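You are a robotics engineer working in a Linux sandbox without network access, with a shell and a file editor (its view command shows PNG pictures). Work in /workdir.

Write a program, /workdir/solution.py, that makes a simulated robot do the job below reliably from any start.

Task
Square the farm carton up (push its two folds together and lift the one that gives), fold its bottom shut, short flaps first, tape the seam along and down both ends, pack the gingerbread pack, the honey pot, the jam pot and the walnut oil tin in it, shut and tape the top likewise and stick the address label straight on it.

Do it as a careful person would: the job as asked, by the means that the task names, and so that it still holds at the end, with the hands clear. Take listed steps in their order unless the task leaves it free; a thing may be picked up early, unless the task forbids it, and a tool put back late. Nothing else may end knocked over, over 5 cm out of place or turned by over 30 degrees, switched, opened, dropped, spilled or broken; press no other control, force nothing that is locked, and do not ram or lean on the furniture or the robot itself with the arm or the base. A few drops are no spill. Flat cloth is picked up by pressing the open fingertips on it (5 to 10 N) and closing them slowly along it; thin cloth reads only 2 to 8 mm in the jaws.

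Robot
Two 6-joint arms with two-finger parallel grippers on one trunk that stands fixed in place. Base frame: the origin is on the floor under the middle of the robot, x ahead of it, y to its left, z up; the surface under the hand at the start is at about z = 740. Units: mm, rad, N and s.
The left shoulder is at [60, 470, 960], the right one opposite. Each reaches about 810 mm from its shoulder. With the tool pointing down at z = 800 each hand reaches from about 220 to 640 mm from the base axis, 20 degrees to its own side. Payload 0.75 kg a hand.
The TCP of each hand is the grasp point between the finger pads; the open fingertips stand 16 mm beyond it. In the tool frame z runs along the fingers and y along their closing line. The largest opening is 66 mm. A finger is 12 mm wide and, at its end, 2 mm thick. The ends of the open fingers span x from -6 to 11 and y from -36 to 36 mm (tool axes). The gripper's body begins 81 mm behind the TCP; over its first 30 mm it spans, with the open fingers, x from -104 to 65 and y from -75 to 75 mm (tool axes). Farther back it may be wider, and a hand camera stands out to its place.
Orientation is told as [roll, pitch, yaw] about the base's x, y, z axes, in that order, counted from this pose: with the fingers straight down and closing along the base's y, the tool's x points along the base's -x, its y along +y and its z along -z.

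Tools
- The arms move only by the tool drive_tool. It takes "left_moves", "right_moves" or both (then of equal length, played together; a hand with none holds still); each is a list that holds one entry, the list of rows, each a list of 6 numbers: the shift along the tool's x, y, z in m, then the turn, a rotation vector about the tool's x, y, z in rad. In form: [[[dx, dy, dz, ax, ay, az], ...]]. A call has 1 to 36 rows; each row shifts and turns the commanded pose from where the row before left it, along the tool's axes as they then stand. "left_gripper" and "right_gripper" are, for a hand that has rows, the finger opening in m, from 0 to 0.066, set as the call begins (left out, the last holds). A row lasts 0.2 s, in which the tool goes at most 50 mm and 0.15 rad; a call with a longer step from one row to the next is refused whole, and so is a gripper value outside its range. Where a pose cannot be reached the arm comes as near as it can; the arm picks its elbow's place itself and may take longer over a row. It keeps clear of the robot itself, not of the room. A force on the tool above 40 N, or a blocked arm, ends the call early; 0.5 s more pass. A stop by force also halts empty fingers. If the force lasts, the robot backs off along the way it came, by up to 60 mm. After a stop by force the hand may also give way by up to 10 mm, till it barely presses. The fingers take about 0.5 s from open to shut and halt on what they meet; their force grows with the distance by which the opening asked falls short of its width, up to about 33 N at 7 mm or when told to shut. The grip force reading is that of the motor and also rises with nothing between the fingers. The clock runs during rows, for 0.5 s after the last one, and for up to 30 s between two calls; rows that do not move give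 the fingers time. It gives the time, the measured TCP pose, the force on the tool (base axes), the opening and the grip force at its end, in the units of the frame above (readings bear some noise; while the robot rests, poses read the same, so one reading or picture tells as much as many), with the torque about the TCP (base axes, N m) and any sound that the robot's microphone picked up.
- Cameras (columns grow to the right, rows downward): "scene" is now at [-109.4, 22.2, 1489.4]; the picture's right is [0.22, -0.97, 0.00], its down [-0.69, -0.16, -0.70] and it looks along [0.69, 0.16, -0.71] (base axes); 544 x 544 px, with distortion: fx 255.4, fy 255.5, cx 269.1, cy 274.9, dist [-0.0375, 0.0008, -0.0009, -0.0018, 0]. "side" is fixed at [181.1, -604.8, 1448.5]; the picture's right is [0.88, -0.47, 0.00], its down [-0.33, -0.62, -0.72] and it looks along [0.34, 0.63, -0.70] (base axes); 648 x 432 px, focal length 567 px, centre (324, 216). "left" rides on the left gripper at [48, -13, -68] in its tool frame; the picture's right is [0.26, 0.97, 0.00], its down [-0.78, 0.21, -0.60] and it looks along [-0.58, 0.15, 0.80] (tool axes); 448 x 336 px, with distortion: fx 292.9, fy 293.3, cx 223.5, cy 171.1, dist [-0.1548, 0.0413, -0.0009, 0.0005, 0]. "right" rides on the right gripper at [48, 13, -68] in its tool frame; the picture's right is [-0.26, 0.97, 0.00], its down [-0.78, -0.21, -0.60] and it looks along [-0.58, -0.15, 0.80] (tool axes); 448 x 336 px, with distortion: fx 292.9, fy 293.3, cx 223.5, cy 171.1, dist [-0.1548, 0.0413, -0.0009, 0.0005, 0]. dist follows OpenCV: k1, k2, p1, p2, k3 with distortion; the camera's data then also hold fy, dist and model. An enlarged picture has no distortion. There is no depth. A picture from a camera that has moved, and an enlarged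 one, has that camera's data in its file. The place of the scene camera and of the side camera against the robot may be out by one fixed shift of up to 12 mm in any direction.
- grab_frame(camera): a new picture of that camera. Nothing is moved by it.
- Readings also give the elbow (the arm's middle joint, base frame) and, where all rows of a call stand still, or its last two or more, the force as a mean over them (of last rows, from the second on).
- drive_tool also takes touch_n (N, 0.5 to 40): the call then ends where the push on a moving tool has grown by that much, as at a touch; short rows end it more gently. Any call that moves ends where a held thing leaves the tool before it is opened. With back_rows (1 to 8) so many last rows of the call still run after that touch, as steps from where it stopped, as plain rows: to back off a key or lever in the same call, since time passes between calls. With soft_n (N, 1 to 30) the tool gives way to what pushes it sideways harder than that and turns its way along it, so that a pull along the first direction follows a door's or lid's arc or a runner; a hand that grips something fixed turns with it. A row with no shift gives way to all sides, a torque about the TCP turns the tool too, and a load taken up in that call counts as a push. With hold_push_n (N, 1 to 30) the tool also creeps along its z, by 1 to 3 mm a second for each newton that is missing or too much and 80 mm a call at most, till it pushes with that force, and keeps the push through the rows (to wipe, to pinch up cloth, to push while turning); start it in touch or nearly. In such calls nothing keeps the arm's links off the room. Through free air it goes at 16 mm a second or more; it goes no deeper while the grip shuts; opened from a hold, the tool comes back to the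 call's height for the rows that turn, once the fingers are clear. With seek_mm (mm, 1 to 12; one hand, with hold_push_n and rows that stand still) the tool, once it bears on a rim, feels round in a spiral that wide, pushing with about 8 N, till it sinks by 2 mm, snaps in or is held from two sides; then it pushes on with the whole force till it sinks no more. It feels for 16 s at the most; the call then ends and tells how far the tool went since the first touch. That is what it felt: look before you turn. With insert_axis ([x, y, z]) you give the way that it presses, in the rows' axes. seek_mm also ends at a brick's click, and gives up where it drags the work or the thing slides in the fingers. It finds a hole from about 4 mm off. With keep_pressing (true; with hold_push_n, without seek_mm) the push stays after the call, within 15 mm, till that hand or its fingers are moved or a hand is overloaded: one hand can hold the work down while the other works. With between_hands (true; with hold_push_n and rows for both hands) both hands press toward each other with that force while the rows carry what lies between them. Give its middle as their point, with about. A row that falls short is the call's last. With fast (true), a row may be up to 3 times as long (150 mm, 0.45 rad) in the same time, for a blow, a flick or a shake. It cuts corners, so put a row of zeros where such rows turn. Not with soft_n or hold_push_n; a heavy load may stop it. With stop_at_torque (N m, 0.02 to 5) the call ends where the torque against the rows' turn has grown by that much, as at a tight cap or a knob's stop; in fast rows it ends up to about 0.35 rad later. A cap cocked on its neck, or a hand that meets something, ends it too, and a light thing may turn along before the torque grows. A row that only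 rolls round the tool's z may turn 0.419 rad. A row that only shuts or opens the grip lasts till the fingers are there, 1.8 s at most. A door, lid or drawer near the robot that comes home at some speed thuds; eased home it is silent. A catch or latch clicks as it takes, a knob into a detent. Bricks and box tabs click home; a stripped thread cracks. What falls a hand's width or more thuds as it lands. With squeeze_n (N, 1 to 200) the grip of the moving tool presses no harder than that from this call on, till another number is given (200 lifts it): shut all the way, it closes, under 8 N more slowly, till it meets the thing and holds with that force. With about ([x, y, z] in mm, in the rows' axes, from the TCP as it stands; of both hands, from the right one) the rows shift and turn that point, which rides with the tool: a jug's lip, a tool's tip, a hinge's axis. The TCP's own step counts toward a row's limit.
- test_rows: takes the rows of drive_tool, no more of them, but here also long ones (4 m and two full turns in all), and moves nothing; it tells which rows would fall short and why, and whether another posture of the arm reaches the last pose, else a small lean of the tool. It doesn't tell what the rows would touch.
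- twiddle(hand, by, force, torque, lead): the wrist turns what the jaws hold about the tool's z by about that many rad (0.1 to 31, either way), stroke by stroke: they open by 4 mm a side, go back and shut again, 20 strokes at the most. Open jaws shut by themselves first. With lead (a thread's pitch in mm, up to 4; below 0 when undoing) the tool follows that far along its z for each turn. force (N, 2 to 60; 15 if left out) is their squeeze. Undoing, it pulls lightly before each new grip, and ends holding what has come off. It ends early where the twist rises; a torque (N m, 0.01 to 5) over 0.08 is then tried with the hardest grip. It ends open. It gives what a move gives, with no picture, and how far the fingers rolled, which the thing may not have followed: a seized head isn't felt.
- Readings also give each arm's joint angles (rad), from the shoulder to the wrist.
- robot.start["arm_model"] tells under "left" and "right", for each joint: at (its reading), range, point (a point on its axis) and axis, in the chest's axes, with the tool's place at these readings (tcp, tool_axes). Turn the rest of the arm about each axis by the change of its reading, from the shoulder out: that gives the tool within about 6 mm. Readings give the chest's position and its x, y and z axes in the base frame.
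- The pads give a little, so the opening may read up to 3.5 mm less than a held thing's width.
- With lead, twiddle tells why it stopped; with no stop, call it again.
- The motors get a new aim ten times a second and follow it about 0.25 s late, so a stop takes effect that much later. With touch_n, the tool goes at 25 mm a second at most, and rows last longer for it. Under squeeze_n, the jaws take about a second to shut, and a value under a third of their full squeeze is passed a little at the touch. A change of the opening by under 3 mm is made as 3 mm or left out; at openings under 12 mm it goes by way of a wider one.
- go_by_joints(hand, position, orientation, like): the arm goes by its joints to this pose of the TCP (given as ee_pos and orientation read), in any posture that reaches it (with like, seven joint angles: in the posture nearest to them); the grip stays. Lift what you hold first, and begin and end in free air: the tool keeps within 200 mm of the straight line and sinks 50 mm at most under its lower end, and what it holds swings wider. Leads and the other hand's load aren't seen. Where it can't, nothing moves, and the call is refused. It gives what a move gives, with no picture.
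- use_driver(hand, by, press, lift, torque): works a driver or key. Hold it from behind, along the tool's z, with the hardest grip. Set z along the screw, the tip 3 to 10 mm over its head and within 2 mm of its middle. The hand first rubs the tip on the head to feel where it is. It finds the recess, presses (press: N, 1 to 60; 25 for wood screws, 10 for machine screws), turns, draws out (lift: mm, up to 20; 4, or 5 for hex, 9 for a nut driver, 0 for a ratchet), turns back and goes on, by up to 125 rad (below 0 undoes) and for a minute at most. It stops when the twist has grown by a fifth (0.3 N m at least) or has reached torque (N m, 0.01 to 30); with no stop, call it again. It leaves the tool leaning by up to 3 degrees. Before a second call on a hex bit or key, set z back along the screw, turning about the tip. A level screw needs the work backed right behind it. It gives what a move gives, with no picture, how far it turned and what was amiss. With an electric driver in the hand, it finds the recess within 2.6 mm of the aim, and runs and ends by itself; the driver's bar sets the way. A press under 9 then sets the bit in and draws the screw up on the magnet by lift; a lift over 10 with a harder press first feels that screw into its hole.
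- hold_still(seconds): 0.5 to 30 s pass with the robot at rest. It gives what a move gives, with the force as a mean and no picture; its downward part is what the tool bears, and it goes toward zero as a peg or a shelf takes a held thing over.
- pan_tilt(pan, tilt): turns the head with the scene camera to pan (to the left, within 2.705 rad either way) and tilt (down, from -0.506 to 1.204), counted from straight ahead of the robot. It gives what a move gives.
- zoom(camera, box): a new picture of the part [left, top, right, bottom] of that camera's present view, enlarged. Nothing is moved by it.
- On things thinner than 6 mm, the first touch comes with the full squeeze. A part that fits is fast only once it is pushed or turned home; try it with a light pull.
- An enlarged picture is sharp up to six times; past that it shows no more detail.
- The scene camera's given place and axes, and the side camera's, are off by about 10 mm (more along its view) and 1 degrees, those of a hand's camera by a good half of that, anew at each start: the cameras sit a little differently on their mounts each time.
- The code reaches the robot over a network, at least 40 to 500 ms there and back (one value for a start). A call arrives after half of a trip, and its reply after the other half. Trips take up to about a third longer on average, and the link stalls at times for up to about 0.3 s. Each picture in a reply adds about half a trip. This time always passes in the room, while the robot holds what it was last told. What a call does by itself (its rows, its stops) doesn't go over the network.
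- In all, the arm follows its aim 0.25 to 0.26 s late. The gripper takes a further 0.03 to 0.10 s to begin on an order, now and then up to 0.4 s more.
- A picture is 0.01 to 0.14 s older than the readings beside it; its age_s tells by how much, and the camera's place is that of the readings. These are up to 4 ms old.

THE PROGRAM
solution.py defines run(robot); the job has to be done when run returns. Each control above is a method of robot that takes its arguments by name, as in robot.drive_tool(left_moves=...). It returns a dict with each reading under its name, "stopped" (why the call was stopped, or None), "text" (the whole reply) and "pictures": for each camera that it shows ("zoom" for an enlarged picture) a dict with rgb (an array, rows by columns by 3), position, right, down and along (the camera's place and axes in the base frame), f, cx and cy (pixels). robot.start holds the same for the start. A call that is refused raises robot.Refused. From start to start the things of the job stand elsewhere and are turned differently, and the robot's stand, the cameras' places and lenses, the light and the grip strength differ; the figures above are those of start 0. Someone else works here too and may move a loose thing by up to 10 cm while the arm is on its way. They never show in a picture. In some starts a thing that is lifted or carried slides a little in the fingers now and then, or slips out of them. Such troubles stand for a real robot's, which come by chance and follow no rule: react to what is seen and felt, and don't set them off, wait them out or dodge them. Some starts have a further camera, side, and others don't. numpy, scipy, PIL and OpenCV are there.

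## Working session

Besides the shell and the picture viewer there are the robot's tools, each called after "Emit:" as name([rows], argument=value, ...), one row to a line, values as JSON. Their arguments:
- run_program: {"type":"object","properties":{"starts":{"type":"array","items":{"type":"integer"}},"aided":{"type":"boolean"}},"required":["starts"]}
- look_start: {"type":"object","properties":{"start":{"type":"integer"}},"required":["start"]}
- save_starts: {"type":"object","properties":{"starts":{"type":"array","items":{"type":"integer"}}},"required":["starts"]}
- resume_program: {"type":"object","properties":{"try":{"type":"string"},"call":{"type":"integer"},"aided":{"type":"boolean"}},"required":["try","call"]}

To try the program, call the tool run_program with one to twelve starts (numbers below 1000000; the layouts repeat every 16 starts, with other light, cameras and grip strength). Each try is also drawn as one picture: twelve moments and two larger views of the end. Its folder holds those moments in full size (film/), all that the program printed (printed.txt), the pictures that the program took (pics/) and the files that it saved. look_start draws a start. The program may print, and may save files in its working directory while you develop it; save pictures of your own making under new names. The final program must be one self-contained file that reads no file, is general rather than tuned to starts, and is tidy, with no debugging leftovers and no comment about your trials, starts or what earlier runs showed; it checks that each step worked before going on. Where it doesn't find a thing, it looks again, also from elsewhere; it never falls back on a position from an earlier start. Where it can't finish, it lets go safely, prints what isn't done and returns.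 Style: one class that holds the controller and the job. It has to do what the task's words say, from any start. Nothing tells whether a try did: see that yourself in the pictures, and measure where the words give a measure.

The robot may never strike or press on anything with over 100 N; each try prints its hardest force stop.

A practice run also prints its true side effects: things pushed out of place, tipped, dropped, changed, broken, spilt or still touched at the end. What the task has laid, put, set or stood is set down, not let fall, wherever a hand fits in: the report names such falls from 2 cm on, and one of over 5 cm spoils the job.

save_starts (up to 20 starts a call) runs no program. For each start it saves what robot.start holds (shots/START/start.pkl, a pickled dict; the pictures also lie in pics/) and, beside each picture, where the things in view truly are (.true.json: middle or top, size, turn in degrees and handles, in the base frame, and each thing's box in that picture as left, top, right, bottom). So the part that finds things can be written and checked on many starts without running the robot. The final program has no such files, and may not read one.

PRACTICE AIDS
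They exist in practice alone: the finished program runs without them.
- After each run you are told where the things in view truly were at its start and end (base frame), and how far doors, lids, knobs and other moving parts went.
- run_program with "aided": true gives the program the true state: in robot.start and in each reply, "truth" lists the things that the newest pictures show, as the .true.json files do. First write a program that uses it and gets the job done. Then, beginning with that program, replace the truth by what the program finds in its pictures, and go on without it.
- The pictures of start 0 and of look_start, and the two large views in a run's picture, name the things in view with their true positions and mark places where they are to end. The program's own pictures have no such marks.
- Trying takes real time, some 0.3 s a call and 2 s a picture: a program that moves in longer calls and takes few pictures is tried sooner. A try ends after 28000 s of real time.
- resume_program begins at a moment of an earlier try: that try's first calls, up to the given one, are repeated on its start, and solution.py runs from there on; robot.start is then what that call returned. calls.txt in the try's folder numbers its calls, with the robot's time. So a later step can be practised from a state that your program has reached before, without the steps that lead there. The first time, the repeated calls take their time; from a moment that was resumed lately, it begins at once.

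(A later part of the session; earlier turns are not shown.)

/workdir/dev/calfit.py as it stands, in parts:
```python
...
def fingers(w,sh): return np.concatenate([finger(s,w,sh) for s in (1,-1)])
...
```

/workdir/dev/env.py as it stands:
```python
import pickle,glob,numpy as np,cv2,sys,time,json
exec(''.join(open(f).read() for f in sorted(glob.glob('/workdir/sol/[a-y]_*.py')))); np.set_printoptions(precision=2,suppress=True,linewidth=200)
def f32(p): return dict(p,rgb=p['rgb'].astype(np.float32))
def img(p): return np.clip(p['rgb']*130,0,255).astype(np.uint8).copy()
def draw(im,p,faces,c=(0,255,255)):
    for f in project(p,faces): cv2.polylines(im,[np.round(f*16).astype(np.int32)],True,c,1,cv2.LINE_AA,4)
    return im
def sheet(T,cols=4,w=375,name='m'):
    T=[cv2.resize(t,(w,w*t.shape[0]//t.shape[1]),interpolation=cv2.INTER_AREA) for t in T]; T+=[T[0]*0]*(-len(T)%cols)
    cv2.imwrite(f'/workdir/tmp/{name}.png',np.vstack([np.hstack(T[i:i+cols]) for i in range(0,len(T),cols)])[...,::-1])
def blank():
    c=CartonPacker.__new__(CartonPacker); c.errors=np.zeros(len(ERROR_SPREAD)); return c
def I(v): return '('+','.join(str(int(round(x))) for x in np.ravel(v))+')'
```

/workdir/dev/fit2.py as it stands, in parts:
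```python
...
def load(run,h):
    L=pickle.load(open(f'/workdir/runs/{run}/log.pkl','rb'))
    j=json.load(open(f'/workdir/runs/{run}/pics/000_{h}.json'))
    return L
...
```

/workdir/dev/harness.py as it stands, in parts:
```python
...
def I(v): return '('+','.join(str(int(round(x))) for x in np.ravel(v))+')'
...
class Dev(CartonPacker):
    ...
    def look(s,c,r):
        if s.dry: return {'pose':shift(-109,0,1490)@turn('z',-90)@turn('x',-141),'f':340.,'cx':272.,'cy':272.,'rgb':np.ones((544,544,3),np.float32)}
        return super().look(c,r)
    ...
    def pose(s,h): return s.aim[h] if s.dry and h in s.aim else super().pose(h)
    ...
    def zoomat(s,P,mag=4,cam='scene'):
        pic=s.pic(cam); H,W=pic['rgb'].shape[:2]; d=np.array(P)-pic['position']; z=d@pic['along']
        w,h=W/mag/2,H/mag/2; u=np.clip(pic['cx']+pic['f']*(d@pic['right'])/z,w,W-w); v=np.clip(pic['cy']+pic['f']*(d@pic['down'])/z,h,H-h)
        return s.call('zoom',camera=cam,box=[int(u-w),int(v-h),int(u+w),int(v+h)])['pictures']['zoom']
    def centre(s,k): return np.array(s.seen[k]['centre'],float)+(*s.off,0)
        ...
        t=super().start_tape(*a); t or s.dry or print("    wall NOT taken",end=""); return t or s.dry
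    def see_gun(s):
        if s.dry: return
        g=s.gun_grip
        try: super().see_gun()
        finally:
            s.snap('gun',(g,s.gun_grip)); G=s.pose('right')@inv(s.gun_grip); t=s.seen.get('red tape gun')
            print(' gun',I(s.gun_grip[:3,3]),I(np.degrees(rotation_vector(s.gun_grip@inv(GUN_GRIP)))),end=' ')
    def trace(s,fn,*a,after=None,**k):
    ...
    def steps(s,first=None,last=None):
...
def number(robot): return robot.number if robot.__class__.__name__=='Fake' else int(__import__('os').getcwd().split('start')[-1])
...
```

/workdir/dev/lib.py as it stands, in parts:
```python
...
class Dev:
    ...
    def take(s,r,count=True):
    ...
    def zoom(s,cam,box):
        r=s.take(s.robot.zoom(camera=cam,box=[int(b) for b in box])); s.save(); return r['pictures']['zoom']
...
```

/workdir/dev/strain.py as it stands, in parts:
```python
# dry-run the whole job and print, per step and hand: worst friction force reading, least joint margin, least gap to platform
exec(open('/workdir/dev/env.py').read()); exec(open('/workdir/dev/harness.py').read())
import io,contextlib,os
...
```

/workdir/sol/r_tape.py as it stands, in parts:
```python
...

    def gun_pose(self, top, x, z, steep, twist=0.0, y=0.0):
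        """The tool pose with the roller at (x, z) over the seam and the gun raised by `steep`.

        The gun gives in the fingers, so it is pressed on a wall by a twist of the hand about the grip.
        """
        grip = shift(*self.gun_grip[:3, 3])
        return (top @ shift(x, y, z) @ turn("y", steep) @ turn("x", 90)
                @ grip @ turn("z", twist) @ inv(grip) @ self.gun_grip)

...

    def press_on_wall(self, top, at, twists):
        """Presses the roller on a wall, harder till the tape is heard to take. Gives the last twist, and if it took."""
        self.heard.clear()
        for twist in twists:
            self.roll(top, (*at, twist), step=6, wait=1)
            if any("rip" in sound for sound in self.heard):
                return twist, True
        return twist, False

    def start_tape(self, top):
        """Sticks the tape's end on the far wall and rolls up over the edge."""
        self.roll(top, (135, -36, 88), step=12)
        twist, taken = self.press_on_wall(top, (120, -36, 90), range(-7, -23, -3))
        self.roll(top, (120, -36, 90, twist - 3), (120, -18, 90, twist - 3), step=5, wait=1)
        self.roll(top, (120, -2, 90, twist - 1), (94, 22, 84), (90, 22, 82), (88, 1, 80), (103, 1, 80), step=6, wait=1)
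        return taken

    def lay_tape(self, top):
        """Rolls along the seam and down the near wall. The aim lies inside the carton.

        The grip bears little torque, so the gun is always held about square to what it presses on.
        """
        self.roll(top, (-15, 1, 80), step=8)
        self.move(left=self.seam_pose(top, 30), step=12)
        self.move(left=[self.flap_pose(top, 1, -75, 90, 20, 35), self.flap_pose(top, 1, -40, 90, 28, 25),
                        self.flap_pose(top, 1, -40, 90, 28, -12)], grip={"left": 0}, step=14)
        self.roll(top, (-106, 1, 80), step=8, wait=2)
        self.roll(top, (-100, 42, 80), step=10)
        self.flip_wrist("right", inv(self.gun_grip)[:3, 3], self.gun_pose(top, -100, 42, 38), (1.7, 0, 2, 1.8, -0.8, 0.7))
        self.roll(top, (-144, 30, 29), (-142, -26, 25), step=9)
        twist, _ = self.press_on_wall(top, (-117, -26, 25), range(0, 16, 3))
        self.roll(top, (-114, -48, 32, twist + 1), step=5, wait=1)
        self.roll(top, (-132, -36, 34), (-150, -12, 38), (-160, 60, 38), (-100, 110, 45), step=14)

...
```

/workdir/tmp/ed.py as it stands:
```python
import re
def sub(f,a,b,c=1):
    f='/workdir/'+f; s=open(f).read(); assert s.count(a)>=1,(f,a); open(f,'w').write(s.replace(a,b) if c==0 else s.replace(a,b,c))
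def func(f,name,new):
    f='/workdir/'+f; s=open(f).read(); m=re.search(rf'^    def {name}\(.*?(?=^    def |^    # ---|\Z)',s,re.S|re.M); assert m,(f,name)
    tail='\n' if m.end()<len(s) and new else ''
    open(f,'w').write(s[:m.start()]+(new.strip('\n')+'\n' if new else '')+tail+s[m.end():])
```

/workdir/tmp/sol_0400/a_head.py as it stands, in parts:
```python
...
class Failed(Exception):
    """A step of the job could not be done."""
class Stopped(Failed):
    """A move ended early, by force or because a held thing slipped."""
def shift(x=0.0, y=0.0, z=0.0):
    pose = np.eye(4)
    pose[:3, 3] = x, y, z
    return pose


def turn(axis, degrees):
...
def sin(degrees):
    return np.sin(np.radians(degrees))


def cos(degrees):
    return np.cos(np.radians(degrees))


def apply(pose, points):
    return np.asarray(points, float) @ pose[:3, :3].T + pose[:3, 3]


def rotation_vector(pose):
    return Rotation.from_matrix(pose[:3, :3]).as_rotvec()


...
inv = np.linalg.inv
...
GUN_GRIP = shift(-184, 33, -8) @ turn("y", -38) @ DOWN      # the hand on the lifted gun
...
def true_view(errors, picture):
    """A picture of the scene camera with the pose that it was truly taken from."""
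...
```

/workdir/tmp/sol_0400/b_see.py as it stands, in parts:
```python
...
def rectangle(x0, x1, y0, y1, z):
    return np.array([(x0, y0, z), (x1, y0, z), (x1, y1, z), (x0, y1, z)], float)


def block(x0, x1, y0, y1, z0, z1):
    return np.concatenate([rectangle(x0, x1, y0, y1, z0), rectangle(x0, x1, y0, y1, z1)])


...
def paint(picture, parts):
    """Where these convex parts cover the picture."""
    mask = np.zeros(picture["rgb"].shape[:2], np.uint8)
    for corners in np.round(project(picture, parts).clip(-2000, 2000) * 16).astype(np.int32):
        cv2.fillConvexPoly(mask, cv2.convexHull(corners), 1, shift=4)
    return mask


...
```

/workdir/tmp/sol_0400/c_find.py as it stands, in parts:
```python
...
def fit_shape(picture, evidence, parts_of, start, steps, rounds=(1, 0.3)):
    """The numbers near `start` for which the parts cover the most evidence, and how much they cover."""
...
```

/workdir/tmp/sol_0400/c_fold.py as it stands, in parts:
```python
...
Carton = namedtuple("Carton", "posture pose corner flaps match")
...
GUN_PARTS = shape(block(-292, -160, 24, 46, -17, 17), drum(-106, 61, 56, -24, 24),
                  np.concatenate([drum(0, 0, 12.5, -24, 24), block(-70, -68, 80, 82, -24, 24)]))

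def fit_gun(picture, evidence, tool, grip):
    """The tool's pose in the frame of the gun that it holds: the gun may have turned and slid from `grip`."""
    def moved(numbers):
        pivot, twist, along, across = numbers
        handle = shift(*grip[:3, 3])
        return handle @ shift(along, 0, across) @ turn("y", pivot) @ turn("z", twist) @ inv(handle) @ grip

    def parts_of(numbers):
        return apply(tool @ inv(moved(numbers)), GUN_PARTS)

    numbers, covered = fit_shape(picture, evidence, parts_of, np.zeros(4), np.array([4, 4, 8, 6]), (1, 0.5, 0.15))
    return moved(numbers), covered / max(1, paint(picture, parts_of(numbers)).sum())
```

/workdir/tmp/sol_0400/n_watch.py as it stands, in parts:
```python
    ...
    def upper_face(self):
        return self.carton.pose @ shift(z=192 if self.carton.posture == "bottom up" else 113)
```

```bash
cd /workdir; python3 - <<'E'
exec(open('tmp/ed.py').read())
s=open('sol/c_fold.py').read(); i=s.index('def fit_gun')
s=s[:i]+'''def fit_gun(picture, evidence, tool, grip, count):
    """The tool's pose in the frame of the gun, which may have turned from `grip` (2 numbers) and slid (2 more)."""
    def moved(numbers):
        pivot, twist, along, across = [*numbers, 0, 0][:4]
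        return shift(along, 0, across) @ grip @ turn("y", pivot) @ turn("z", twist)

    def parts_of(numbers):
        return apply(tool @ inv(moved(numbers)), GUN_PARTS)

    numbers, covered = fit_shape(picture, evidence, parts_of, np.zeros(count), np.array([4, 4, 8, 6][:count]), (1, 0.5, 0.15))
    return moved(numbers), covered / max(1, paint(picture, parts_of(numbers)).sum())
'''
open('sol/c_fold.py','w').write(s)
func('sol/n_watch.py','see_gun','''
    def see_gun(self, slid=True):
        """Finds how the gun lies in the hand."""
        picture = self.look(apply(self.pose("right") @ inv(self.gun_grip), (-140, 20, 0)), 200)
        evidence = self.evidence(picture, "red", "tape")
        grip, match = fit_gun(picture, evidence, self.pose("right"), self.gun_grip, 4 if slid else 2)
        if match > 0.3:
            self.gun_grip = grip
        elif slid:
            raise Stopped("the tape gun isn't seen in the hand")
''')
func('sol/r_tape.py','gun_pose','''
    def gun_pose(self, top, x, z, steep, twist=0.0, y=0.0):
        """The tool pose with the roller at (x, z) over the seam and the gun raised by `steep`.

        The gun gives by turning about the fingers, so it is pressed on a wall by a twist of the hand about them.
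        """
        return top @ shift(x, y, z) @ turn("y", steep) @ turn("x", 90) @ self.gun_grip @ turn("z", -twist)
''')
func('sol/r_tape.py','press_on_wall','''
    def press_on_wall(self, top, at, twists, y=0.0):
        """Presses the roller on a wall, harder till the tape is heard to take. Gives the last twist, and if it took."""
        self.heard.clear()
        for twist in twists:
            self.roll(top, (*at, twist, y), step=6, wait=1)
            if any("rip" in sound for sound in self.heard):
                return twist, True
        return twist, False
''')
func('sol/r_tape.py','start_tape','''
    def start_tape(self, top):
        """Sticks the tape's end on the far wall and rolls up over the edge. That turns the gun in the fingers."""
        self.roll(top, (135, -36, 88), step=12)
        twist, taken = self.press_on_wall(top, (120, -36, 90), range(-8, -27, -3), 3)
        self.roll(top, (120, -36, 90, twist - 2, 3), (120, -8, 90, twist - 2, 5), (108, 24, 84), (92, 26, 80), step=6, wait=1)
        self.see_gun(slid=False)
        self.roll(top, (98, 24, 80), (98, 1, 80), step=6, wait=1)
        return taken
''')
sub('sol/r_tape.py','''        self.roll(top, (-100, 42, 80), step=10)
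''','''        self.roll(top, (-100, 42, 80), step=10, wait=1)
        self.see_gun(slid=False)
''')
sub('sol/r_tape.py','''(-117, -26, 25), range(0, 16, 3))
        self.roll(top, (-114, -48, 32, twist + 1), step=5, wait=1)''','''(-119, -28, 25), range(2, 24, 3), 4)
        self.roll(top, (-117, -48, 31, twist + 1, 7), step=5, wait=1)''')
sub('dev/harness.py','''def see_gun(s):
        if s.dry: return
        g=s.gun_grip
        try: super().see_gun()''','''def see_gun(s,slid=True):
        if s.dry: return
        g=s.gun_grip
        try: super().see_gun(slid)''')
sub('dev/harness.py',"print(' gun',I(s.gun_grip[:3,3]),I(np.degrees(rotation_vector(s.gun_grip@inv(GUN_GRIP)))),end=' ')","print(' gun' if slid else '',I(s.gun_grip[::2,3]) if slid else 'same' if g is s.gun_grip else '',I(np.degrees(rotation_vector(inv(GUN_GRIP)@s.gun_grip))[1:]),end='',sep='')")
E
dev/b 6 <<'E'
@safely
def run(robot):
    n=number(robot)
    src,mark={38:('122_start38','folded'),32:('122_start32','packed'),40:('122_start40','folded'),6:('122_start38','folded')}[n]
    d=Dev(robot,src,mark); d.verbose=0
    roll=d.roll
    def r(top,*p,**k):
        h=len(d.heard); ok=roll(top,*p,**k)
        if abs(p[-1][0])>90 and p[-1][1]<5 and not d.dry:
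            G=d.pose('right')@inv(d.gun_grip); T=inv(top)@G; M=d.reading['right_moment'][1]; hh=''.join(x[7] for x in d.heard[h:])
            if p[-1][0]<0: d.look(apply(top,(-120,0,20)),130)
            print('\n',d.n,p[-1],I(T[:3,3]),'M',M,hh,p[-1][0]<0 and 'red tape gun' in d.seen and I(apply(inv(G),d.centre('red tape gun'))) or '',end='')
        return ok
    d.roll=r
    lies=d.tape_lies
    def once():
        ok=lies(); print('lies',ok); 
        if d.dry: return ok
        d.zoomat(apply(d.upper_face(),(0,0,0)),4.5); raise Failed('end')
    d.tape_lies=once
    d.steps(mark,{'folded':'taped','packed':'taped2'}[mark])
E
```

```text
dry ok
```

Emit:
resume_program(try="122_start38", call=420, aided=true)

```text
start 38: the program ran to its end; ended at 829 s after 73 calls; force stops 0; side effects: none; picture: runs/128_start38/film.png
truly, at the start (base frame, mm): farm carton middle [339.0, 80.0, 742.0], turned -99.0 degrees; gingerbread pack middle [251.0, 327.0, 761.0], turned -13.0 degrees; farm carton inside top [290.0, 88.0, 823.0], turned -99.0 degrees; honey pot middle [218.0, -236.0, 769.0], turned 55.0 degrees; jam pot middle [384.0, -225.0, 769.0], turned -70.0 degrees; walnut oil tin middle [313.0, 449.0, 774.0], turned -149.0 degrees; address label middle [383.0, 306.0, 815.0], turned -75.0 degrees; farm carton back wall middle [314.0, -78.0, 751.0], turned to 178.0 degrees (shut 90.0, open 0.0); farm carton back top flap middle [409.0, -93.0, 751.0], turned to 0.0 degrees (shut 90.0, open 0.0); farm carton back bottom flap middle [219.0, -62.0, 751.0], turned to 0.0 degrees (shut 90.0, open 0.0); farm carton front top flap middle [434.0, 65.0, 742.0], turned to 0.0 degrees (shut 90.0, open 0.0); farm carton left wall middle [344.0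, 110.0, 748.0], turned to 2.0 degrees (shut 90.0, open 0.0); farm carton left top flap middle [435.0, 95.0, 748.0], turned to 0.0 degrees (shut 90.0, open 0.0); farm carton front bottom flap middle [244.0, 95.0, 742.0], turned to 0.0 degrees (shut 90.0, open 0.0); farm carton left bottom flap middle [252.0, 125.0, 748.0], turned to 0.0 degrees (shut 90.0, open 0.0); label feeder middle [415.0, 315.0, 777.0], turned -75.0 degrees
truly, at the end (base frame, mm): farm carton middle [325.0, -146.0, 876.0], turned -12.0 degrees; gingerbread pack middle [251.0, 327.0, 761.0], turned -13.0 degrees; farm carton inside top [342.0, -66.0, 926.0], turned -12.0 degrees; honey pot middle [291.0, -507.0, 769.0], turned 55.0 degrees; jam pot middle [544.0, -281.0, 769.0], turned -70.0 degrees; walnut oil tin middle [313.0, 449.0, 774.0], turned -149.0 degrees; address label middle [369.0, 338.0, 815.0], turned -93.0 degrees; label feeder middle [402.0, 336.0, 777.0], turned -93.0 degrees; red tape gun middle [406.0, -385.0, 769.0], turned 5.0 degrees; farm carton front bottom flap middle [334.0, -106.0, 932.0], turned to 89.9 degrees (shut 90.0, open 0.0)
truly, parts that move: farm carton back wall turns from 90 (shut) to 0 (open) degrees: 178 at the start, 91.5 to 178 on the way, 92.4 at the end; farm carton back top flap turns from 90 (shut) to 0 (open) degrees: 0 at the start, -3.3 to 0.1 on the way, 0.1 at the end; farm carton back bottom flap turns from 90 (shut) to 0 (open) degrees: 0 at the start, 0 to 90.3 on the way, 90.3 at the end; farm carton front top flap turns from 90 (shut) to 0 (open) degrees: 0 at the start, 0 to 3 on the way, 2.9 at the end; farm carton left wall turns from 90 (shut) to 0 (open) degrees: 2 at the start, 2 to 88.5 on the way, 87.6 at the end; farm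 carton left top flap turns from 90 (shut) to 0 (open) degrees: 0 at the start, -0.9 to 0 on the way, -0.8 at the end; farm carton front bottom flap turns from 90 (shut) to 0 (open) degrees: 0 at the start, 0 to 90.3 on the way, 89.9 at the end; farm carton left bottom flap turns from 90 (shut) to 0 (open) degrees: 0 at the start, 0 to 90 on the way, 90 at the end
 gun(-181,-14)(3,-1) gun(-188,-10)(4,1)
 450 (135, -36, 88) (134,-2,-37) M -0.15  
 451 (120, -36, 90, -8, 3) (107,1,-38) M -0.65  
 452 (120, -36, 90, -11, 3) (101,2,-35) M -0.74 r (3,10)
 455 (98, 1, 80) (101,9,18) M 0.13 s 
 460 (-106, 1, 80) (-107,-1,1) M 0.26 r (-138,44,2)(5,0)
 465 (-142, -26, 25) (-143,0,-27) M 0.54  (-139,51,-1)
 467 (-119, -28, 25, 2, 4) (-120,6,-25) M 0.36  (-139,48,1)
 469 (-119, -28, 25, 5, 4) (-115,5,-18) M 0.68  (-138,45,2)
 471 (-119, -28, 25, 8, 4) (-111,4,-13) M 0.65  (-138,43,3)
 473 (-119, -28, 25, 11, 4) (-109,4,-6) M 0.89 r (-138,42,4)
 475 (-117, -48, 31, 12, 7) (-107,8,-24) M 0.51 r (-137,41,4)lies True
FAILED Failed taped 452:r 455:snapr 456:rrr 459:rr 472:r 474:r 476:snap end ['<lambda>', 'seal', 'once']
#491 l p(330,470,1130) e(0,0,0) r(0,0,0) F(-1,-2,-6) w0.0
#491 r p(329,-471,1134) e(-1,-1,4) r(0,0,0) F(-1,1,-4) w49.8
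     fb=90 ('(325,-146,876)', -12.0, 90)
```

```bash
cd /workdir; cat > tmp/gs.py <<'E'
# gs.py RUN : sheet of the gun fits (before: cyan, after: green)
exec(open('/workdir/dev/env.py').read()); T=[]
for f in sorted(glob.glob(f'/workdir/runs/{sys.argv[1]}/snap_*_gun.pkl'))[int(sys.argv[2]):int(sys.argv[3])]:
    tag,p,seen,off,(g,g2),hands,things,e=pickle.load(open(f,'rb')); p=f32(p); im=img(p); tool=hands['right'][0]
    for gg,c in ((g,(0,255,255)),(g2,(0,255,0))):
        G=tool@inv(gg); draw(im,p,apply(G,[[(12.5*cos(a),12.5*sin(a),z) for a in range(0,360,20)] for z in (-24,24)]),c); draw(im,p,apply(G,[[(-106+56*cos(a),61+56*sin(a),z) for a in range(0,360,20)] for z in (-24,24)]),c); draw(im,p,apply(G,[rectangle(-292,-160,24,24,-17)[[0,1]].tolist()+rectangle(-292,-160,24,24,17)[[1,0]].tolist()]),c)
    t=seen.get('red tape gun'); print(f[-12:],t and I(apply(inv(tool@inv(g2)),np.add(t['centre'],(*off,0)))))
    T.append(im[:,100:450])
sheet(T,len(T),min(440,1400//len(T)))
E
python3 tmp/gs.py 128_start38 1 4
```

```text
_448_gun.pkl (-139,52,0)
_454_gun.pkl (-135,49,1)
_462_gun.pkl (-139,52,-1)
```

View /workdir/tmp/m.png

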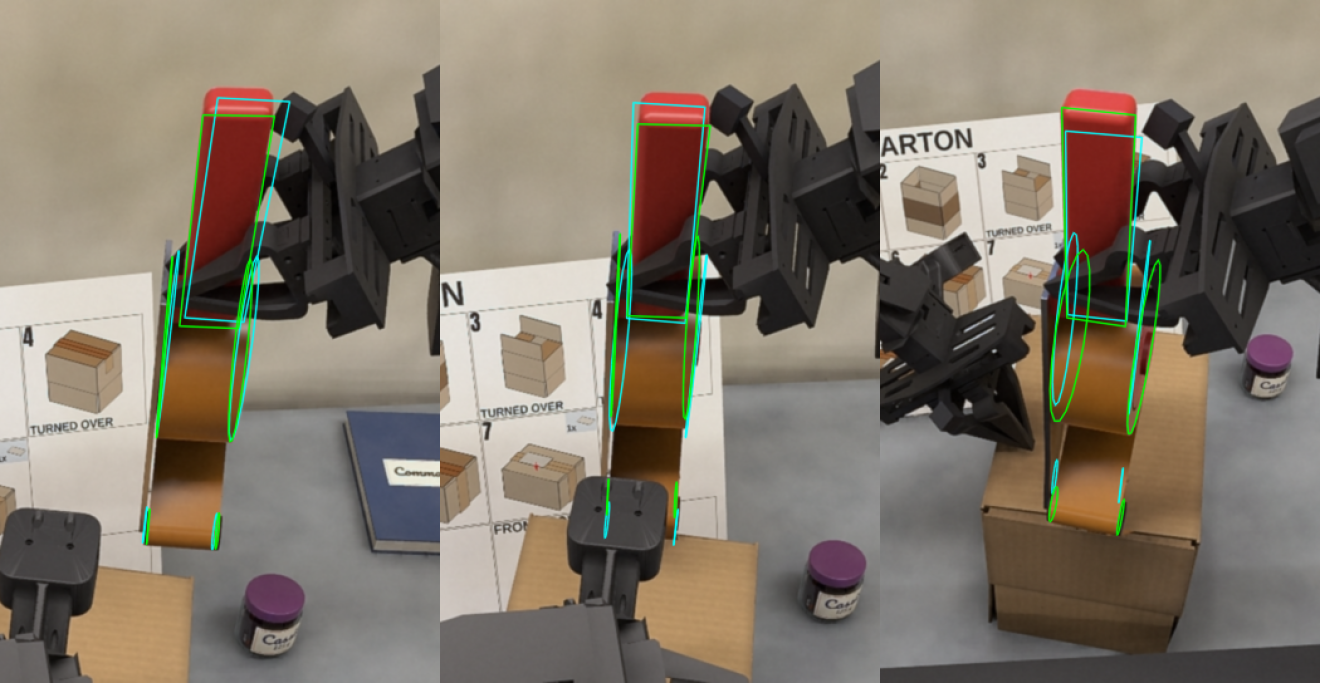

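```bash
cd /workdir; python3 - <<'E'
exec(open('tmp/ed.py').read())
func('sol/r_tape.py','start_tape','''
    def start_tape(self, top):
        """Sticks the tape's end on the far wall and rolls up over the edge."""
        self.roll(top, (135, -36, 88), step=12)
        twist, taken = self.press_on_wall(top, (120, -36, 90), range(-8, -27, -3), 3)
        self.roll(top, (120, -36, 90, twist - 5, 3), (120, -12, 90, twist - 5, 4), (116, 6, 88, twist, 4),
                  (84, 7, 82, 0, 3), (66, 1, 80, 0, 2), step=5)
        return taken
''')
sub('sol/r_tape.py','''        self.roll(top, (-106, 1, 80), step=8, wait=2)
''','''        self.see_gun(slid=False)
        self.roll(top, (-105, 1, 80), step=8, wait=2)
''')
E
dev/b 6 -r
```

```text
dry ok
```

Emit:
resume_program(try="122_start38", call=420, aided=true)

```text
start 38: the program ran to its end; ended at 839 s after 80 calls; force stops 0; side effects: none; picture: runs/129_start38/film.png
truly, at the start (base frame, mm): farm carton middle [339.0, 80.0, 742.0], turned -99.0 degrees; gingerbread pack middle [251.0, 327.0, 761.0], turned -13.0 degrees; farm carton inside top [290.0, 88.0, 823.0], turned -99.0 degrees; honey pot middle [218.0, -236.0, 769.0], turned 55.0 degrees; jam pot middle [384.0, -225.0, 769.0], turned -70.0 degrees; walnut oil tin middle [313.0, 449.0, 774.0], turned -149.0 degrees; address label middle [383.0, 306.0, 815.0], turned -75.0 degrees; farm carton back wall middle [314.0, -78.0, 751.0], turned to 178.0 degrees (shut 90.0, open 0.0); farm carton back top flap middle [409.0, -93.0, 751.0], turned to 0.0 degrees (shut 90.0, open 0.0); farm carton back bottom flap middle [219.0, -62.0, 751.0], turned to 0.0 degrees (shut 90.0, open 0.0); farm carton front top flap middle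 [434.0, 65.0, 742.0], turned to 0.0 degrees (shut 90.0, open 0.0); farm carton left wall middle [344.0, 110.0, 748.0], turned to 2.0 degrees (shut 90.0, open 0.0); farm carton left top flap middle [435.0, 95.0, 748.0], turned to 0.0 degrees (shut 90.0, open 0.0); farm carton front bottom flap middle [244.0, 95.0, 742.0], turned to 0.0 degrees (shut 90.0, open 0.0); farm carton left bottom flap middle [252.0, 125.0, 748.0], turned to 0.0 degrees (shut 90.0, open 0.0); label feeder middle [415.0, 315.0, 777.0], turned -75.0 degrees
truly, at the end (base frame, mm): farm carton middle [337.0, -143.0, 876.0], turned -9.0 degrees; gingerbread pack middle [251.0, 327.0, 761.0], turned -13.0 degrees; farm carton inside top [349.0, -63.0, 926.0], turned -9.0 degrees; honey pot middle [291.0, -507.0, 769.0], turned 55.0 degrees; jam pot middle [544.0, -281.0, 769.0], turned -70.0 degrees; walnut oil tin middle [313.0, 449.0, 774.0], turned -149.0 degrees; address label middle [369.0, 338.0, 815.0], turned -93.0 degrees; label feeder middle [402.0, 336.0, 777.0], turned -93.0 degrees; red tape gun middle [409.0, -385.0, 769.0], turned 5.0 degrees; farm carton front bottom flap middle [343.0, -103.0, 932.0], turned to 90.0 degrees (shut 90.0, open 0.0)
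truly, parts that move: farm carton back wall turns from 90 (shut) to 0 (open) degrees: 178 at the start, 91.5 to 178 on the way, 92.4 at the end; farm carton back top flap turns from 90 (shut) to 0 (open) degrees: 0 at the start, -3.4 to 0.6 on the way, 0.6 at the end; farm carton back bottom flap turns from 90 (shut) to 0 (open) degrees: 0 at the start, 0 to 90.3 on the way, 90.3 at the end; farm carton front top flap turns from 90 (shut) to 0 (open) degrees: 0 at the start, 0 to 2.3 on the way, 2.3 at the end; farm carton left wall turns from 90 (shut) to 0 (open) degrees: 2 at the start, 2 to 88.5 on the way, 87.6 at the end; farm carton left top flap turns from 90 (shut) to 0 (open) degrees: 0 at the start, -0.9 to 0 on the way, -0.8 at the end; farm carton front bottom flap turns from 90 (shut) to 0 (open) degrees: 0 at the start, 0 to 90.3 on the way, 90 at the end; farm carton left bottom flap turns from 90 (shut) to 0 (open) degrees: 0 at the start, 0 to 90 on the way, 90 at the end
 gun(-181,-14)(3,-1) gun(-188,-10)(4,1)
 450 (135, -36, 88) (134,-3,-39) M 0.03  
 451 (120, -36, 90, -8, 3) (106,3,-34) M -0.56  
 452 (120, -36, 90, -11, 3) (101,2,-36) M -0.75 r (4,7)
 459 (-105, 1, 80) (-101,4,15) M 0.03 r (-140,52,-1)(6,-3)
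 464 (-142, -26, 25) (-142,0,-27) M 0.53  (-144,52,4)
 466 (-119, -28, 25, 2, 4) (-119,5,-25) M 0.41  (-142,48,8)
 468 (-119, -28, 25, 5, 4) (-116,6,-21) M 0.7  (-141,47,9)
 470 (-119, -28, 25, 8, 4) (-112,5,-14) M 0.74  (-141,44,9)
 472 (-119, -28, 25, 11, 4) (-109,5,-6) M 0.69  (-140,42,10)
 474 (-119, -28, 25, 14, 4) (-106,4,1) M 0.8  (-139,40,10)
 476 (-119, -28, 25, 17, 4) (-105,5,6) M 0.98  (-139,39,10)
 478 (-119, -28, 25, 20, 4) (-102,6,15) M 1.25  (-138,37,10)
 480 (-119, -28, 25, 23, 4) (-98,6,23) M 1.0  (-138,37,10)
 482 (-117, -48, 31, 24, 7) (-97,12,7) M 0.74  (-137,38,10)    tape NOT all there 496
lies False
FAILED Failed taped 452:r 453:r 454:rr 458:rr 483:snap end ['<lambda>', 'seal', 'once']
#498 l p(330,471,1131) e(0,1,1) r(0,0,0) F(0,0,-6) w0.0
#498 r p(329,-470,1132) e(-1,0,2) r(0,0,0) F(2,0,-4) w50.1
     fb=90 ('(337,-143,876)', -9.0, 90)
```

Emit:
resume_program(try="122_start32", call=529, aided=true)

```text
start 32: the program ran to its end; ended at 1359 s after 144 calls; force stops 1, the hardest at 40 N; side effects: none; picture: runs/130_start32/film.png
truly, at the start (base frame, mm): gingerbread pack middle [371.0, 338.0, 761.0], turned 119.0 degrees; farm carton inside top [365.0, -22.0, 823.0], turned -11.0 degrees; honey pot middle [317.0, -243.0, 769.0], turned 121.0 degrees; jam pot middle [632.0, -264.0, 769.0], turned -9.0 degrees; walnut oil tin middle [270.0, 254.0, 774.0], turned -99.0 degrees; address label middle [544.0, 269.0, 815.0], turned -104.0 degrees; farm carton left bottom flap middle [327.0, -58.0, 748.0], turned to 0.0 degrees (shut 90.0, open 0.0); farm carton front bottom flap middle [356.0, -68.0, 742.0], turned to 0.0 degrees (shut 90.0, open 0.0); farm carton left wall middle [346.0, 32.0, 748.0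], turned to 2.0 degrees (shut 90.0, open 0.0); farm carton back bottom flap middle [513.0, -100.0, 751.0], turned to 0.0 degrees (shut 90.0, open 0.0); farm carton left top flap middle [364.0, 123.0, 748.0], turned to 0.0 degrees (shut 90.0, open 0.0); farm carton back wall middle [532.0, -5.0, 751.0], turned to 178.0 degrees (shut 90.0, open 0.0); farm carton front top flap middle [394.0, 121.0, 742.0], turned to 0.0 degrees (shut 90.0, open 0.0); farm carton back top flap middle [551.0, 89.0, 751.0], turned to 0.0 degrees (shut 90.0, open 0.0); label feeder middle [576.0, 261.0, 777.0], turned -104.0 degrees; red tape gun middle [453.0, -437.0, 769.0], turned 4.0 degrees
truly, at the end (base frame, mm): farm carton middle [348.0, -88.0, 797.0], turned 172.0 degrees; gingerbread pack middle [418.0, -14.0, 768.0], turned 83.0 degrees; farm carton inside top [360.0, -7.0, 748.0], turned 172.0 degrees; jam pot middle [354.0, -36.0, 772.0], turned -4.0 degrees; walnut oil tin middle [288.0, 6.0, 782.0], turned -9.0 degrees; address label middle [544.0, 269.0, 815.0], turned -104.0 degrees; red tape gun middle [461.0, -437.0, 769.0], turned 4.0 degrees
truly, parts that move: farm carton left bottom flap turns from 90 (shut) to 0 (open) degrees: 0 at the start, 0 to 114.4 on the way, 89.7 at the end; farm carton front bottom flap turns from 90 (shut) to 0 (open) degrees: 0 at the start, -9.3 to 90.3 on the way, 90 at the end; farm carton left wall turns from 90 (shut) to 0 (open) degrees: 2 at the start, 2 to 129.7 on the way, 87.9 at the end; farm carton back bottom flap turns from 90 (shut) to 0 (open) degrees: 0 at the start, -10.5 to 90.3 on the way, 90 at the end; farm carton left top flap turns from 90 (shut) to 0 (open) degrees: 0 at the start, 0 to 111.7 on the way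, 90 at the end; farm carton back wall turns from 90 (shut) to 0 (open) degrees: 178 at the start, 50.3 to 178 on the way, 92.1 at the end; farm carton front top flap turns from 90 (shut) to 0 (open) degrees: 0 at the start, -100.1 to 90.3 on the way, 90.1 at the end; farm carton back top flap turns from 90 (shut) to 0 (open) degrees: 0 at the start, -95.8 to 90.3 on the way, 90.3 at the end
 gun(-180,-12)(2,-2) gun(-193,-5)(1,1)
 567 (135, -36, 88) (135,0,-34) M -0.07  
 568 (120, -36, 90, -8, 3) (112,3,-30) M -0.87 r same(1,1)
 575 (-105, 1, 80) (-99,4,14) M 0.04  (-142,52,-3)(-7,6)
 580 (-142, -26, 25) (-144,-1,-27) M 0.54  (-140,49,5)
 582 (-119, -28, 25, 2, 4) (-124,5,-27) M 0.61  (-142,48,6)
 584 (-119, -28, 25, 5, 4) (-123,7,-25) M 0.91  (-141,47,7)
 586 (-119, -28, 25, 8, 4) (-122,6,-19) M 1.04  (-141,47,7)
 588 (-119, -28, 25, 11, 4) (-121,6,-14) M 1.39  (-141,47,6)
 590 (-119, -28, 25, 14, 4) (-120,7,-8) M 1.4  (-140,47,7)
 592 (-119, -28, 25, 17, 4) (-118,7,-2) M 1.38  (-141,47,7)
 594 (-119, -28, 25, 20, 4) (-95,4,18) M 0.4  (-141,47,7)
 596 (-119, -28, 25, 23, 4) (-93,4,24) M 0.54  (-140,48,7)
 598 (-117, -48, 31, 24, 7) (-84,9,14) M -0.61  (-141,49,9)  #602 teps/seal/tape/put_gun_back/lay_gun_down STOPPED in row 9 (right hand): the held thing left the tool; the commanded pose is now the
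  jump 609 tape gun (454,-432,4) (454,-521,55)
   612 pright (358,-2,-9) 89 (53,41,85,85) 0.991 (-2,0) 
 gun(-184,-9)(1,-4) gun(-186,-8)(3,1)
 638 (135, -36, 88) (135,0,-33) M -0.08  
 639 (120, -36, 90, -8, 3) (108,2,-33) M -0.79 r same(3,1)
 646 (-105, 1, 80) (-102,7,13) M -0.14 r (-143,54,0)(3,1)
 651 (-142, -26, 25) (-144,1,-26) M 0.48  (-140,51,1)
 653 (-119, -28, 25, 2, 4) (-127,6,-27) M 0.83 r (-140,50,3)
 655 (-117, -48, 31, 3, 7) (-126,10,-45) M 0.76 r (-140,49,3)lies True
FAILED Failed taped2 568:r 570:snap 639:r 640:rsnapr 641:rr 645:rr 652:r 654:r 656:snap end ['<lambda>', 'seal', 'once']
#671 l p(330,471,1130) e(0,1,0) r(0,0,0) F(1,-1,-5) w0.0
#671 r p(329,-471,1131) e(-1,-1,1) r(0,0,0) F(3,0,-3) w49.7
      ('(348,-88,797)', 172.0, 90)
```

```bash
cd /workdir; python3 tmp/gs.py 130_start32 1 4; cp tmp/m.png tmp/m1.png; python3 - <<'E'
exec(open('/workdir/dev/env.py').read())
T=[]
for r,idx in (('129_start38',(6,7,9)),('130_start32',(7,8,11))):
    fs=[f for f in sorted(glob.glob(f'/workdir/runs/{r}/pics/*zoom.png'))]
    J=[json.load(open(f[:-3]+'json'))['f'] for f in fs]; print([(f[-12:-9],int(j)) for f,j in zip(fs,J)][:22])
E
```

```text
_565_gun.pkl (-145,49,0)
_573_gun.pkl (-141,53,-4)
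_577_gun.pkl (-142,49,5)
[('472', 775), ('487', 799), ('488', 1024), ('491', 1024), ('492', 1024), ('499', 1042), ('501', 894), ('510', 796), ('513', 1329), ('515', 680), ('518', 1329), ('520', 1329), ('522', 1329), ('524', 1329), ('526', 1329), ('528', 1329), ('530', 1329), ('532', 1329), ('534', 1329), ('536', 1329), ('547', 1024), ('550', 799)]
[('588', 823), ('612', 843), ('613', 1044), ('616', 1044), ('617', 1044), ('623', 1079), ('625', 973), ('634', 866), ('636', 1440), ('638', 767), ('641', 1440), ('643', 1440), ('645', 1440), ('647', 1440), ('649', 1440), ('651', 1440), ('653', 1440), ('655', 1440), ('657', 1440), ('659', 1440), ('669', 1043), ('670', 326)]
```

View /workdir/tmp/m1.png

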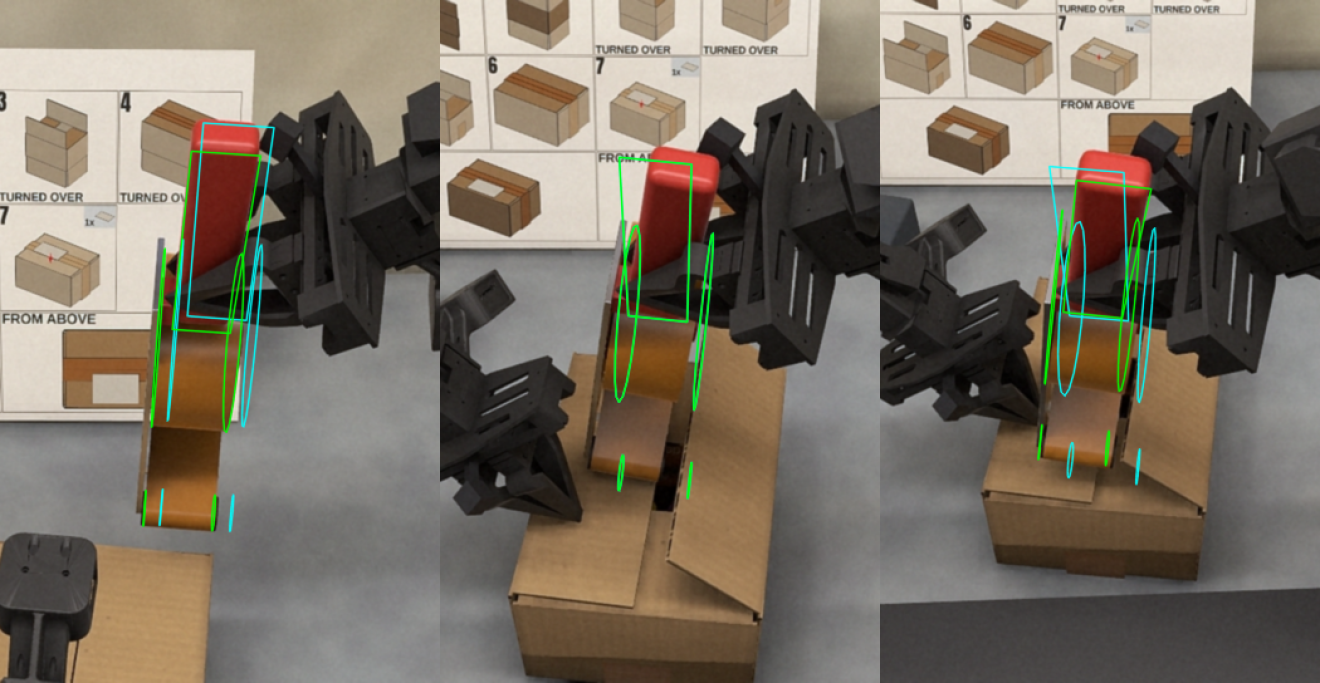

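```bash
cd /workdir; python3 - <<'E'
exec(open('/workdir/dev/env.py').read())
T=[cv2.imread(f'/workdir/runs/{r}/pics/{n}_zoom.png')[...,::-1] for r,n in (('129_start38',518),('129_start38',520),('129_start38',526),('130_start32',641))]
sheet(T,4,360)
E
```

```text
(no output)
```

View /workdir/tmp/m.png

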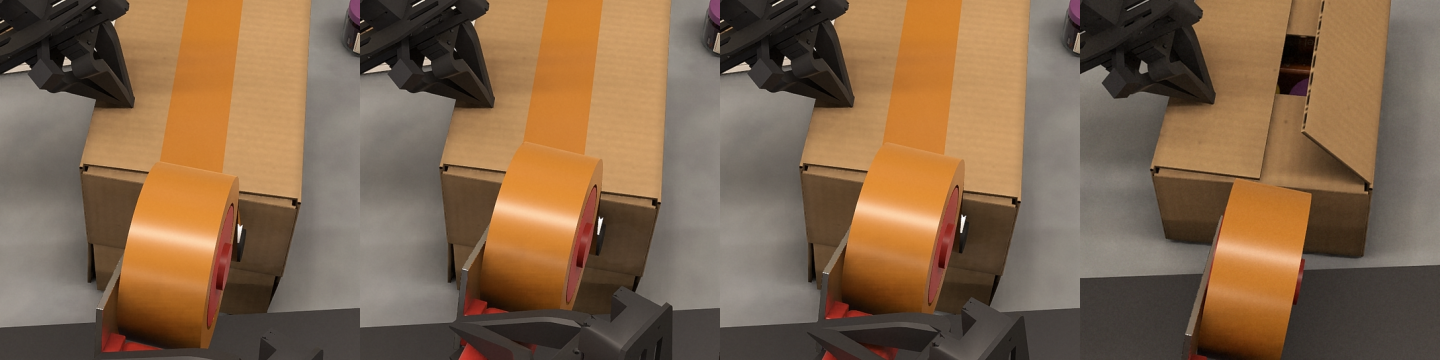

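```bash
cd /workdir
cat > tmp/ov4.py <<'E'
exec(open('/workdir/dev/env.py').read())
def load(run,mark):
    st=pickle.loads(pickle.load(open(f'/workdir/runs/{run}/marks.pkl','rb'))[mark][1]); d=blank(); d.__dict__.update(st); d.things.pop('tape gun',None)
    R=[]; f=open(f'/workdir/runs/{run}/forces.pkl','rb')
    while True:
        try: R.append(pickle.load(f))
        except EOFError: break
    return d,R
T=[]
for run,mark,gn,shots in (('129_start38','folded',448,((518,464),(520,466),(526,472))),('128_start38','folded',448,((None,465),(None,473))),('130_start32','packed',565,((641,580),(647,586))),('130_start32','packed',636,((None,651),(None,653)))):
    d,R=load(run,mark); snaps=sorted(glob.glob(f'/workdir/runs/{run}/snap_*.pkl'))
    for f in snaps:
        n=int(f.split('snap_')[1][:3]); tag,p,seen,off,extra,*_=pickle.load(open(f,'rb'))
        if n<=gn and tag=='carton': c=Carton(*extra[1]); top=c.pose@shift(z=192 if c.posture=='bottom up' else 113)
        if n<=gn and tag=='gun': g=extra[1]
    fs=[f for f in sorted(glob.glob(f'/workdir/runs/{run}/pics/*zoom.png')) if json.load(open(f[:-3]+'json'))['f']>1300]
    if run[:3]=='128': names=[fs[1],fs[5]]
    elif gn==636: names=fs[12:14]
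    else: names=[f'/workdir/runs/{run}/pics/{a}_zoom.png' for a,_ in shots]
    for fn,(_,n) in zip(names,shots):
        j=json.load(open(fn[:-3]+'json')); im=cv2.imread(fn)[...,::-1].copy(); p=true_view(d.errors,{k:np.array(v) for k,v in j.items()}); p['rgb']=cv2.GaussianBlur(im.astype(np.float32),(0,0),0.7)/d.grey
        last={r[2]:r for r in R if r[0]<=n}; d.measured_joints=lambda h:last[h][3]; tool=last['right'][-2]
        e=d.evidence(p,'red','tape'); e2=e*(paint(p,apply(top,[block(-110,110,-28,28,0,0)]))==0); out=[]
        for ev in (e,e2):
            sc=[ev[paint(p,apply(tool@inv(g@turn('y',a)),GUN_PARTS))>0].sum() for a in range(-16,17)]; a=np.argmax(sc)-16; g2=g@turn('y',a); out+=[a,I((inv(top)@tool@inv(g2))[:3,3])]
        g3,m=fit_gun(p,e2,tool,g,2); print(run,n,I((inv(top)@tool@inv(g))[:3,3]),*out,'two:',I(np.degrees(rotation_vector(inv(g)@g3))),I((inv(top)@tool@inv(g3))[:3,3]),'%.2f'%m)
        for gg,col in ((g2,(0,255,0)),(g3,(0,0,255))):
            G=tool@inv(gg); draw(im,p,apply(G,[[(12.5*cos(a),12.5*sin(a),z) for a in range(0,360,20)] for z in (-24,24)]),col); draw(im,p,apply(G,[[(-106+56*cos(a),61+56*sin(a),z) for a in range(0,360,20)] for z in (-24,24)]),col)
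        T.append(im[150:,120:430])
sheet(T,5,290)
E
python3 tmp/ov4.py
```

```text
129_start38 464 (-137,6,-19) 9 (-139,-24,-17) 9 (-139,-24,-17) two: (0,8,-4) (-145,-20,-27) 0.57
129_start38 466 (-113,11,-17) 11 (-116,-25,-14) 11 (-116,-25,-14) two: (-1,10,-11) (-135,-18,-42) 0.40
129_start38 472 (-105,11,2) 13 (-108,-31,8) 13 (-108,-31,8) two: (-2,11,-17) (-135,-20,-40) 0.41
128_start38 465 (-142,3,-25) 3 (-143,-7,-25) 2 (-142,-4,-25) two: (0,2,0) (-142,-5,-25) 0.58
128_start38 473 (-108,7,-4) 7 (-109,-15,-2) 6 (-109,-12,-2) two: (-1,4,-13) (-129,-4,-37) 0.41
130_start32 580 (-154,-23,-37) -3 (-153,-13,-37) -3 (-153,-13,-37) two: (0,-3,0) (-153,-13,-37) 0.64
130_start32 586 (-130,-17,-28) -2 (-129,-10,-29) -3 (-129,-7,-29) two: (0,-4,-8) (-141,1,-45) 0.60
130_start32 651 (-145,2,-26) 1 (-145,-2,-26) 1 (-145,-2,-26) two: (0,1,0) (-144,-1,-25) 0.62
130_start32 653 (-127,7,-28) 4 (-128,-6,-27) 3 (-128,-2,-27) two: (0,1,-4) (-134,5,-37) 0.51
```

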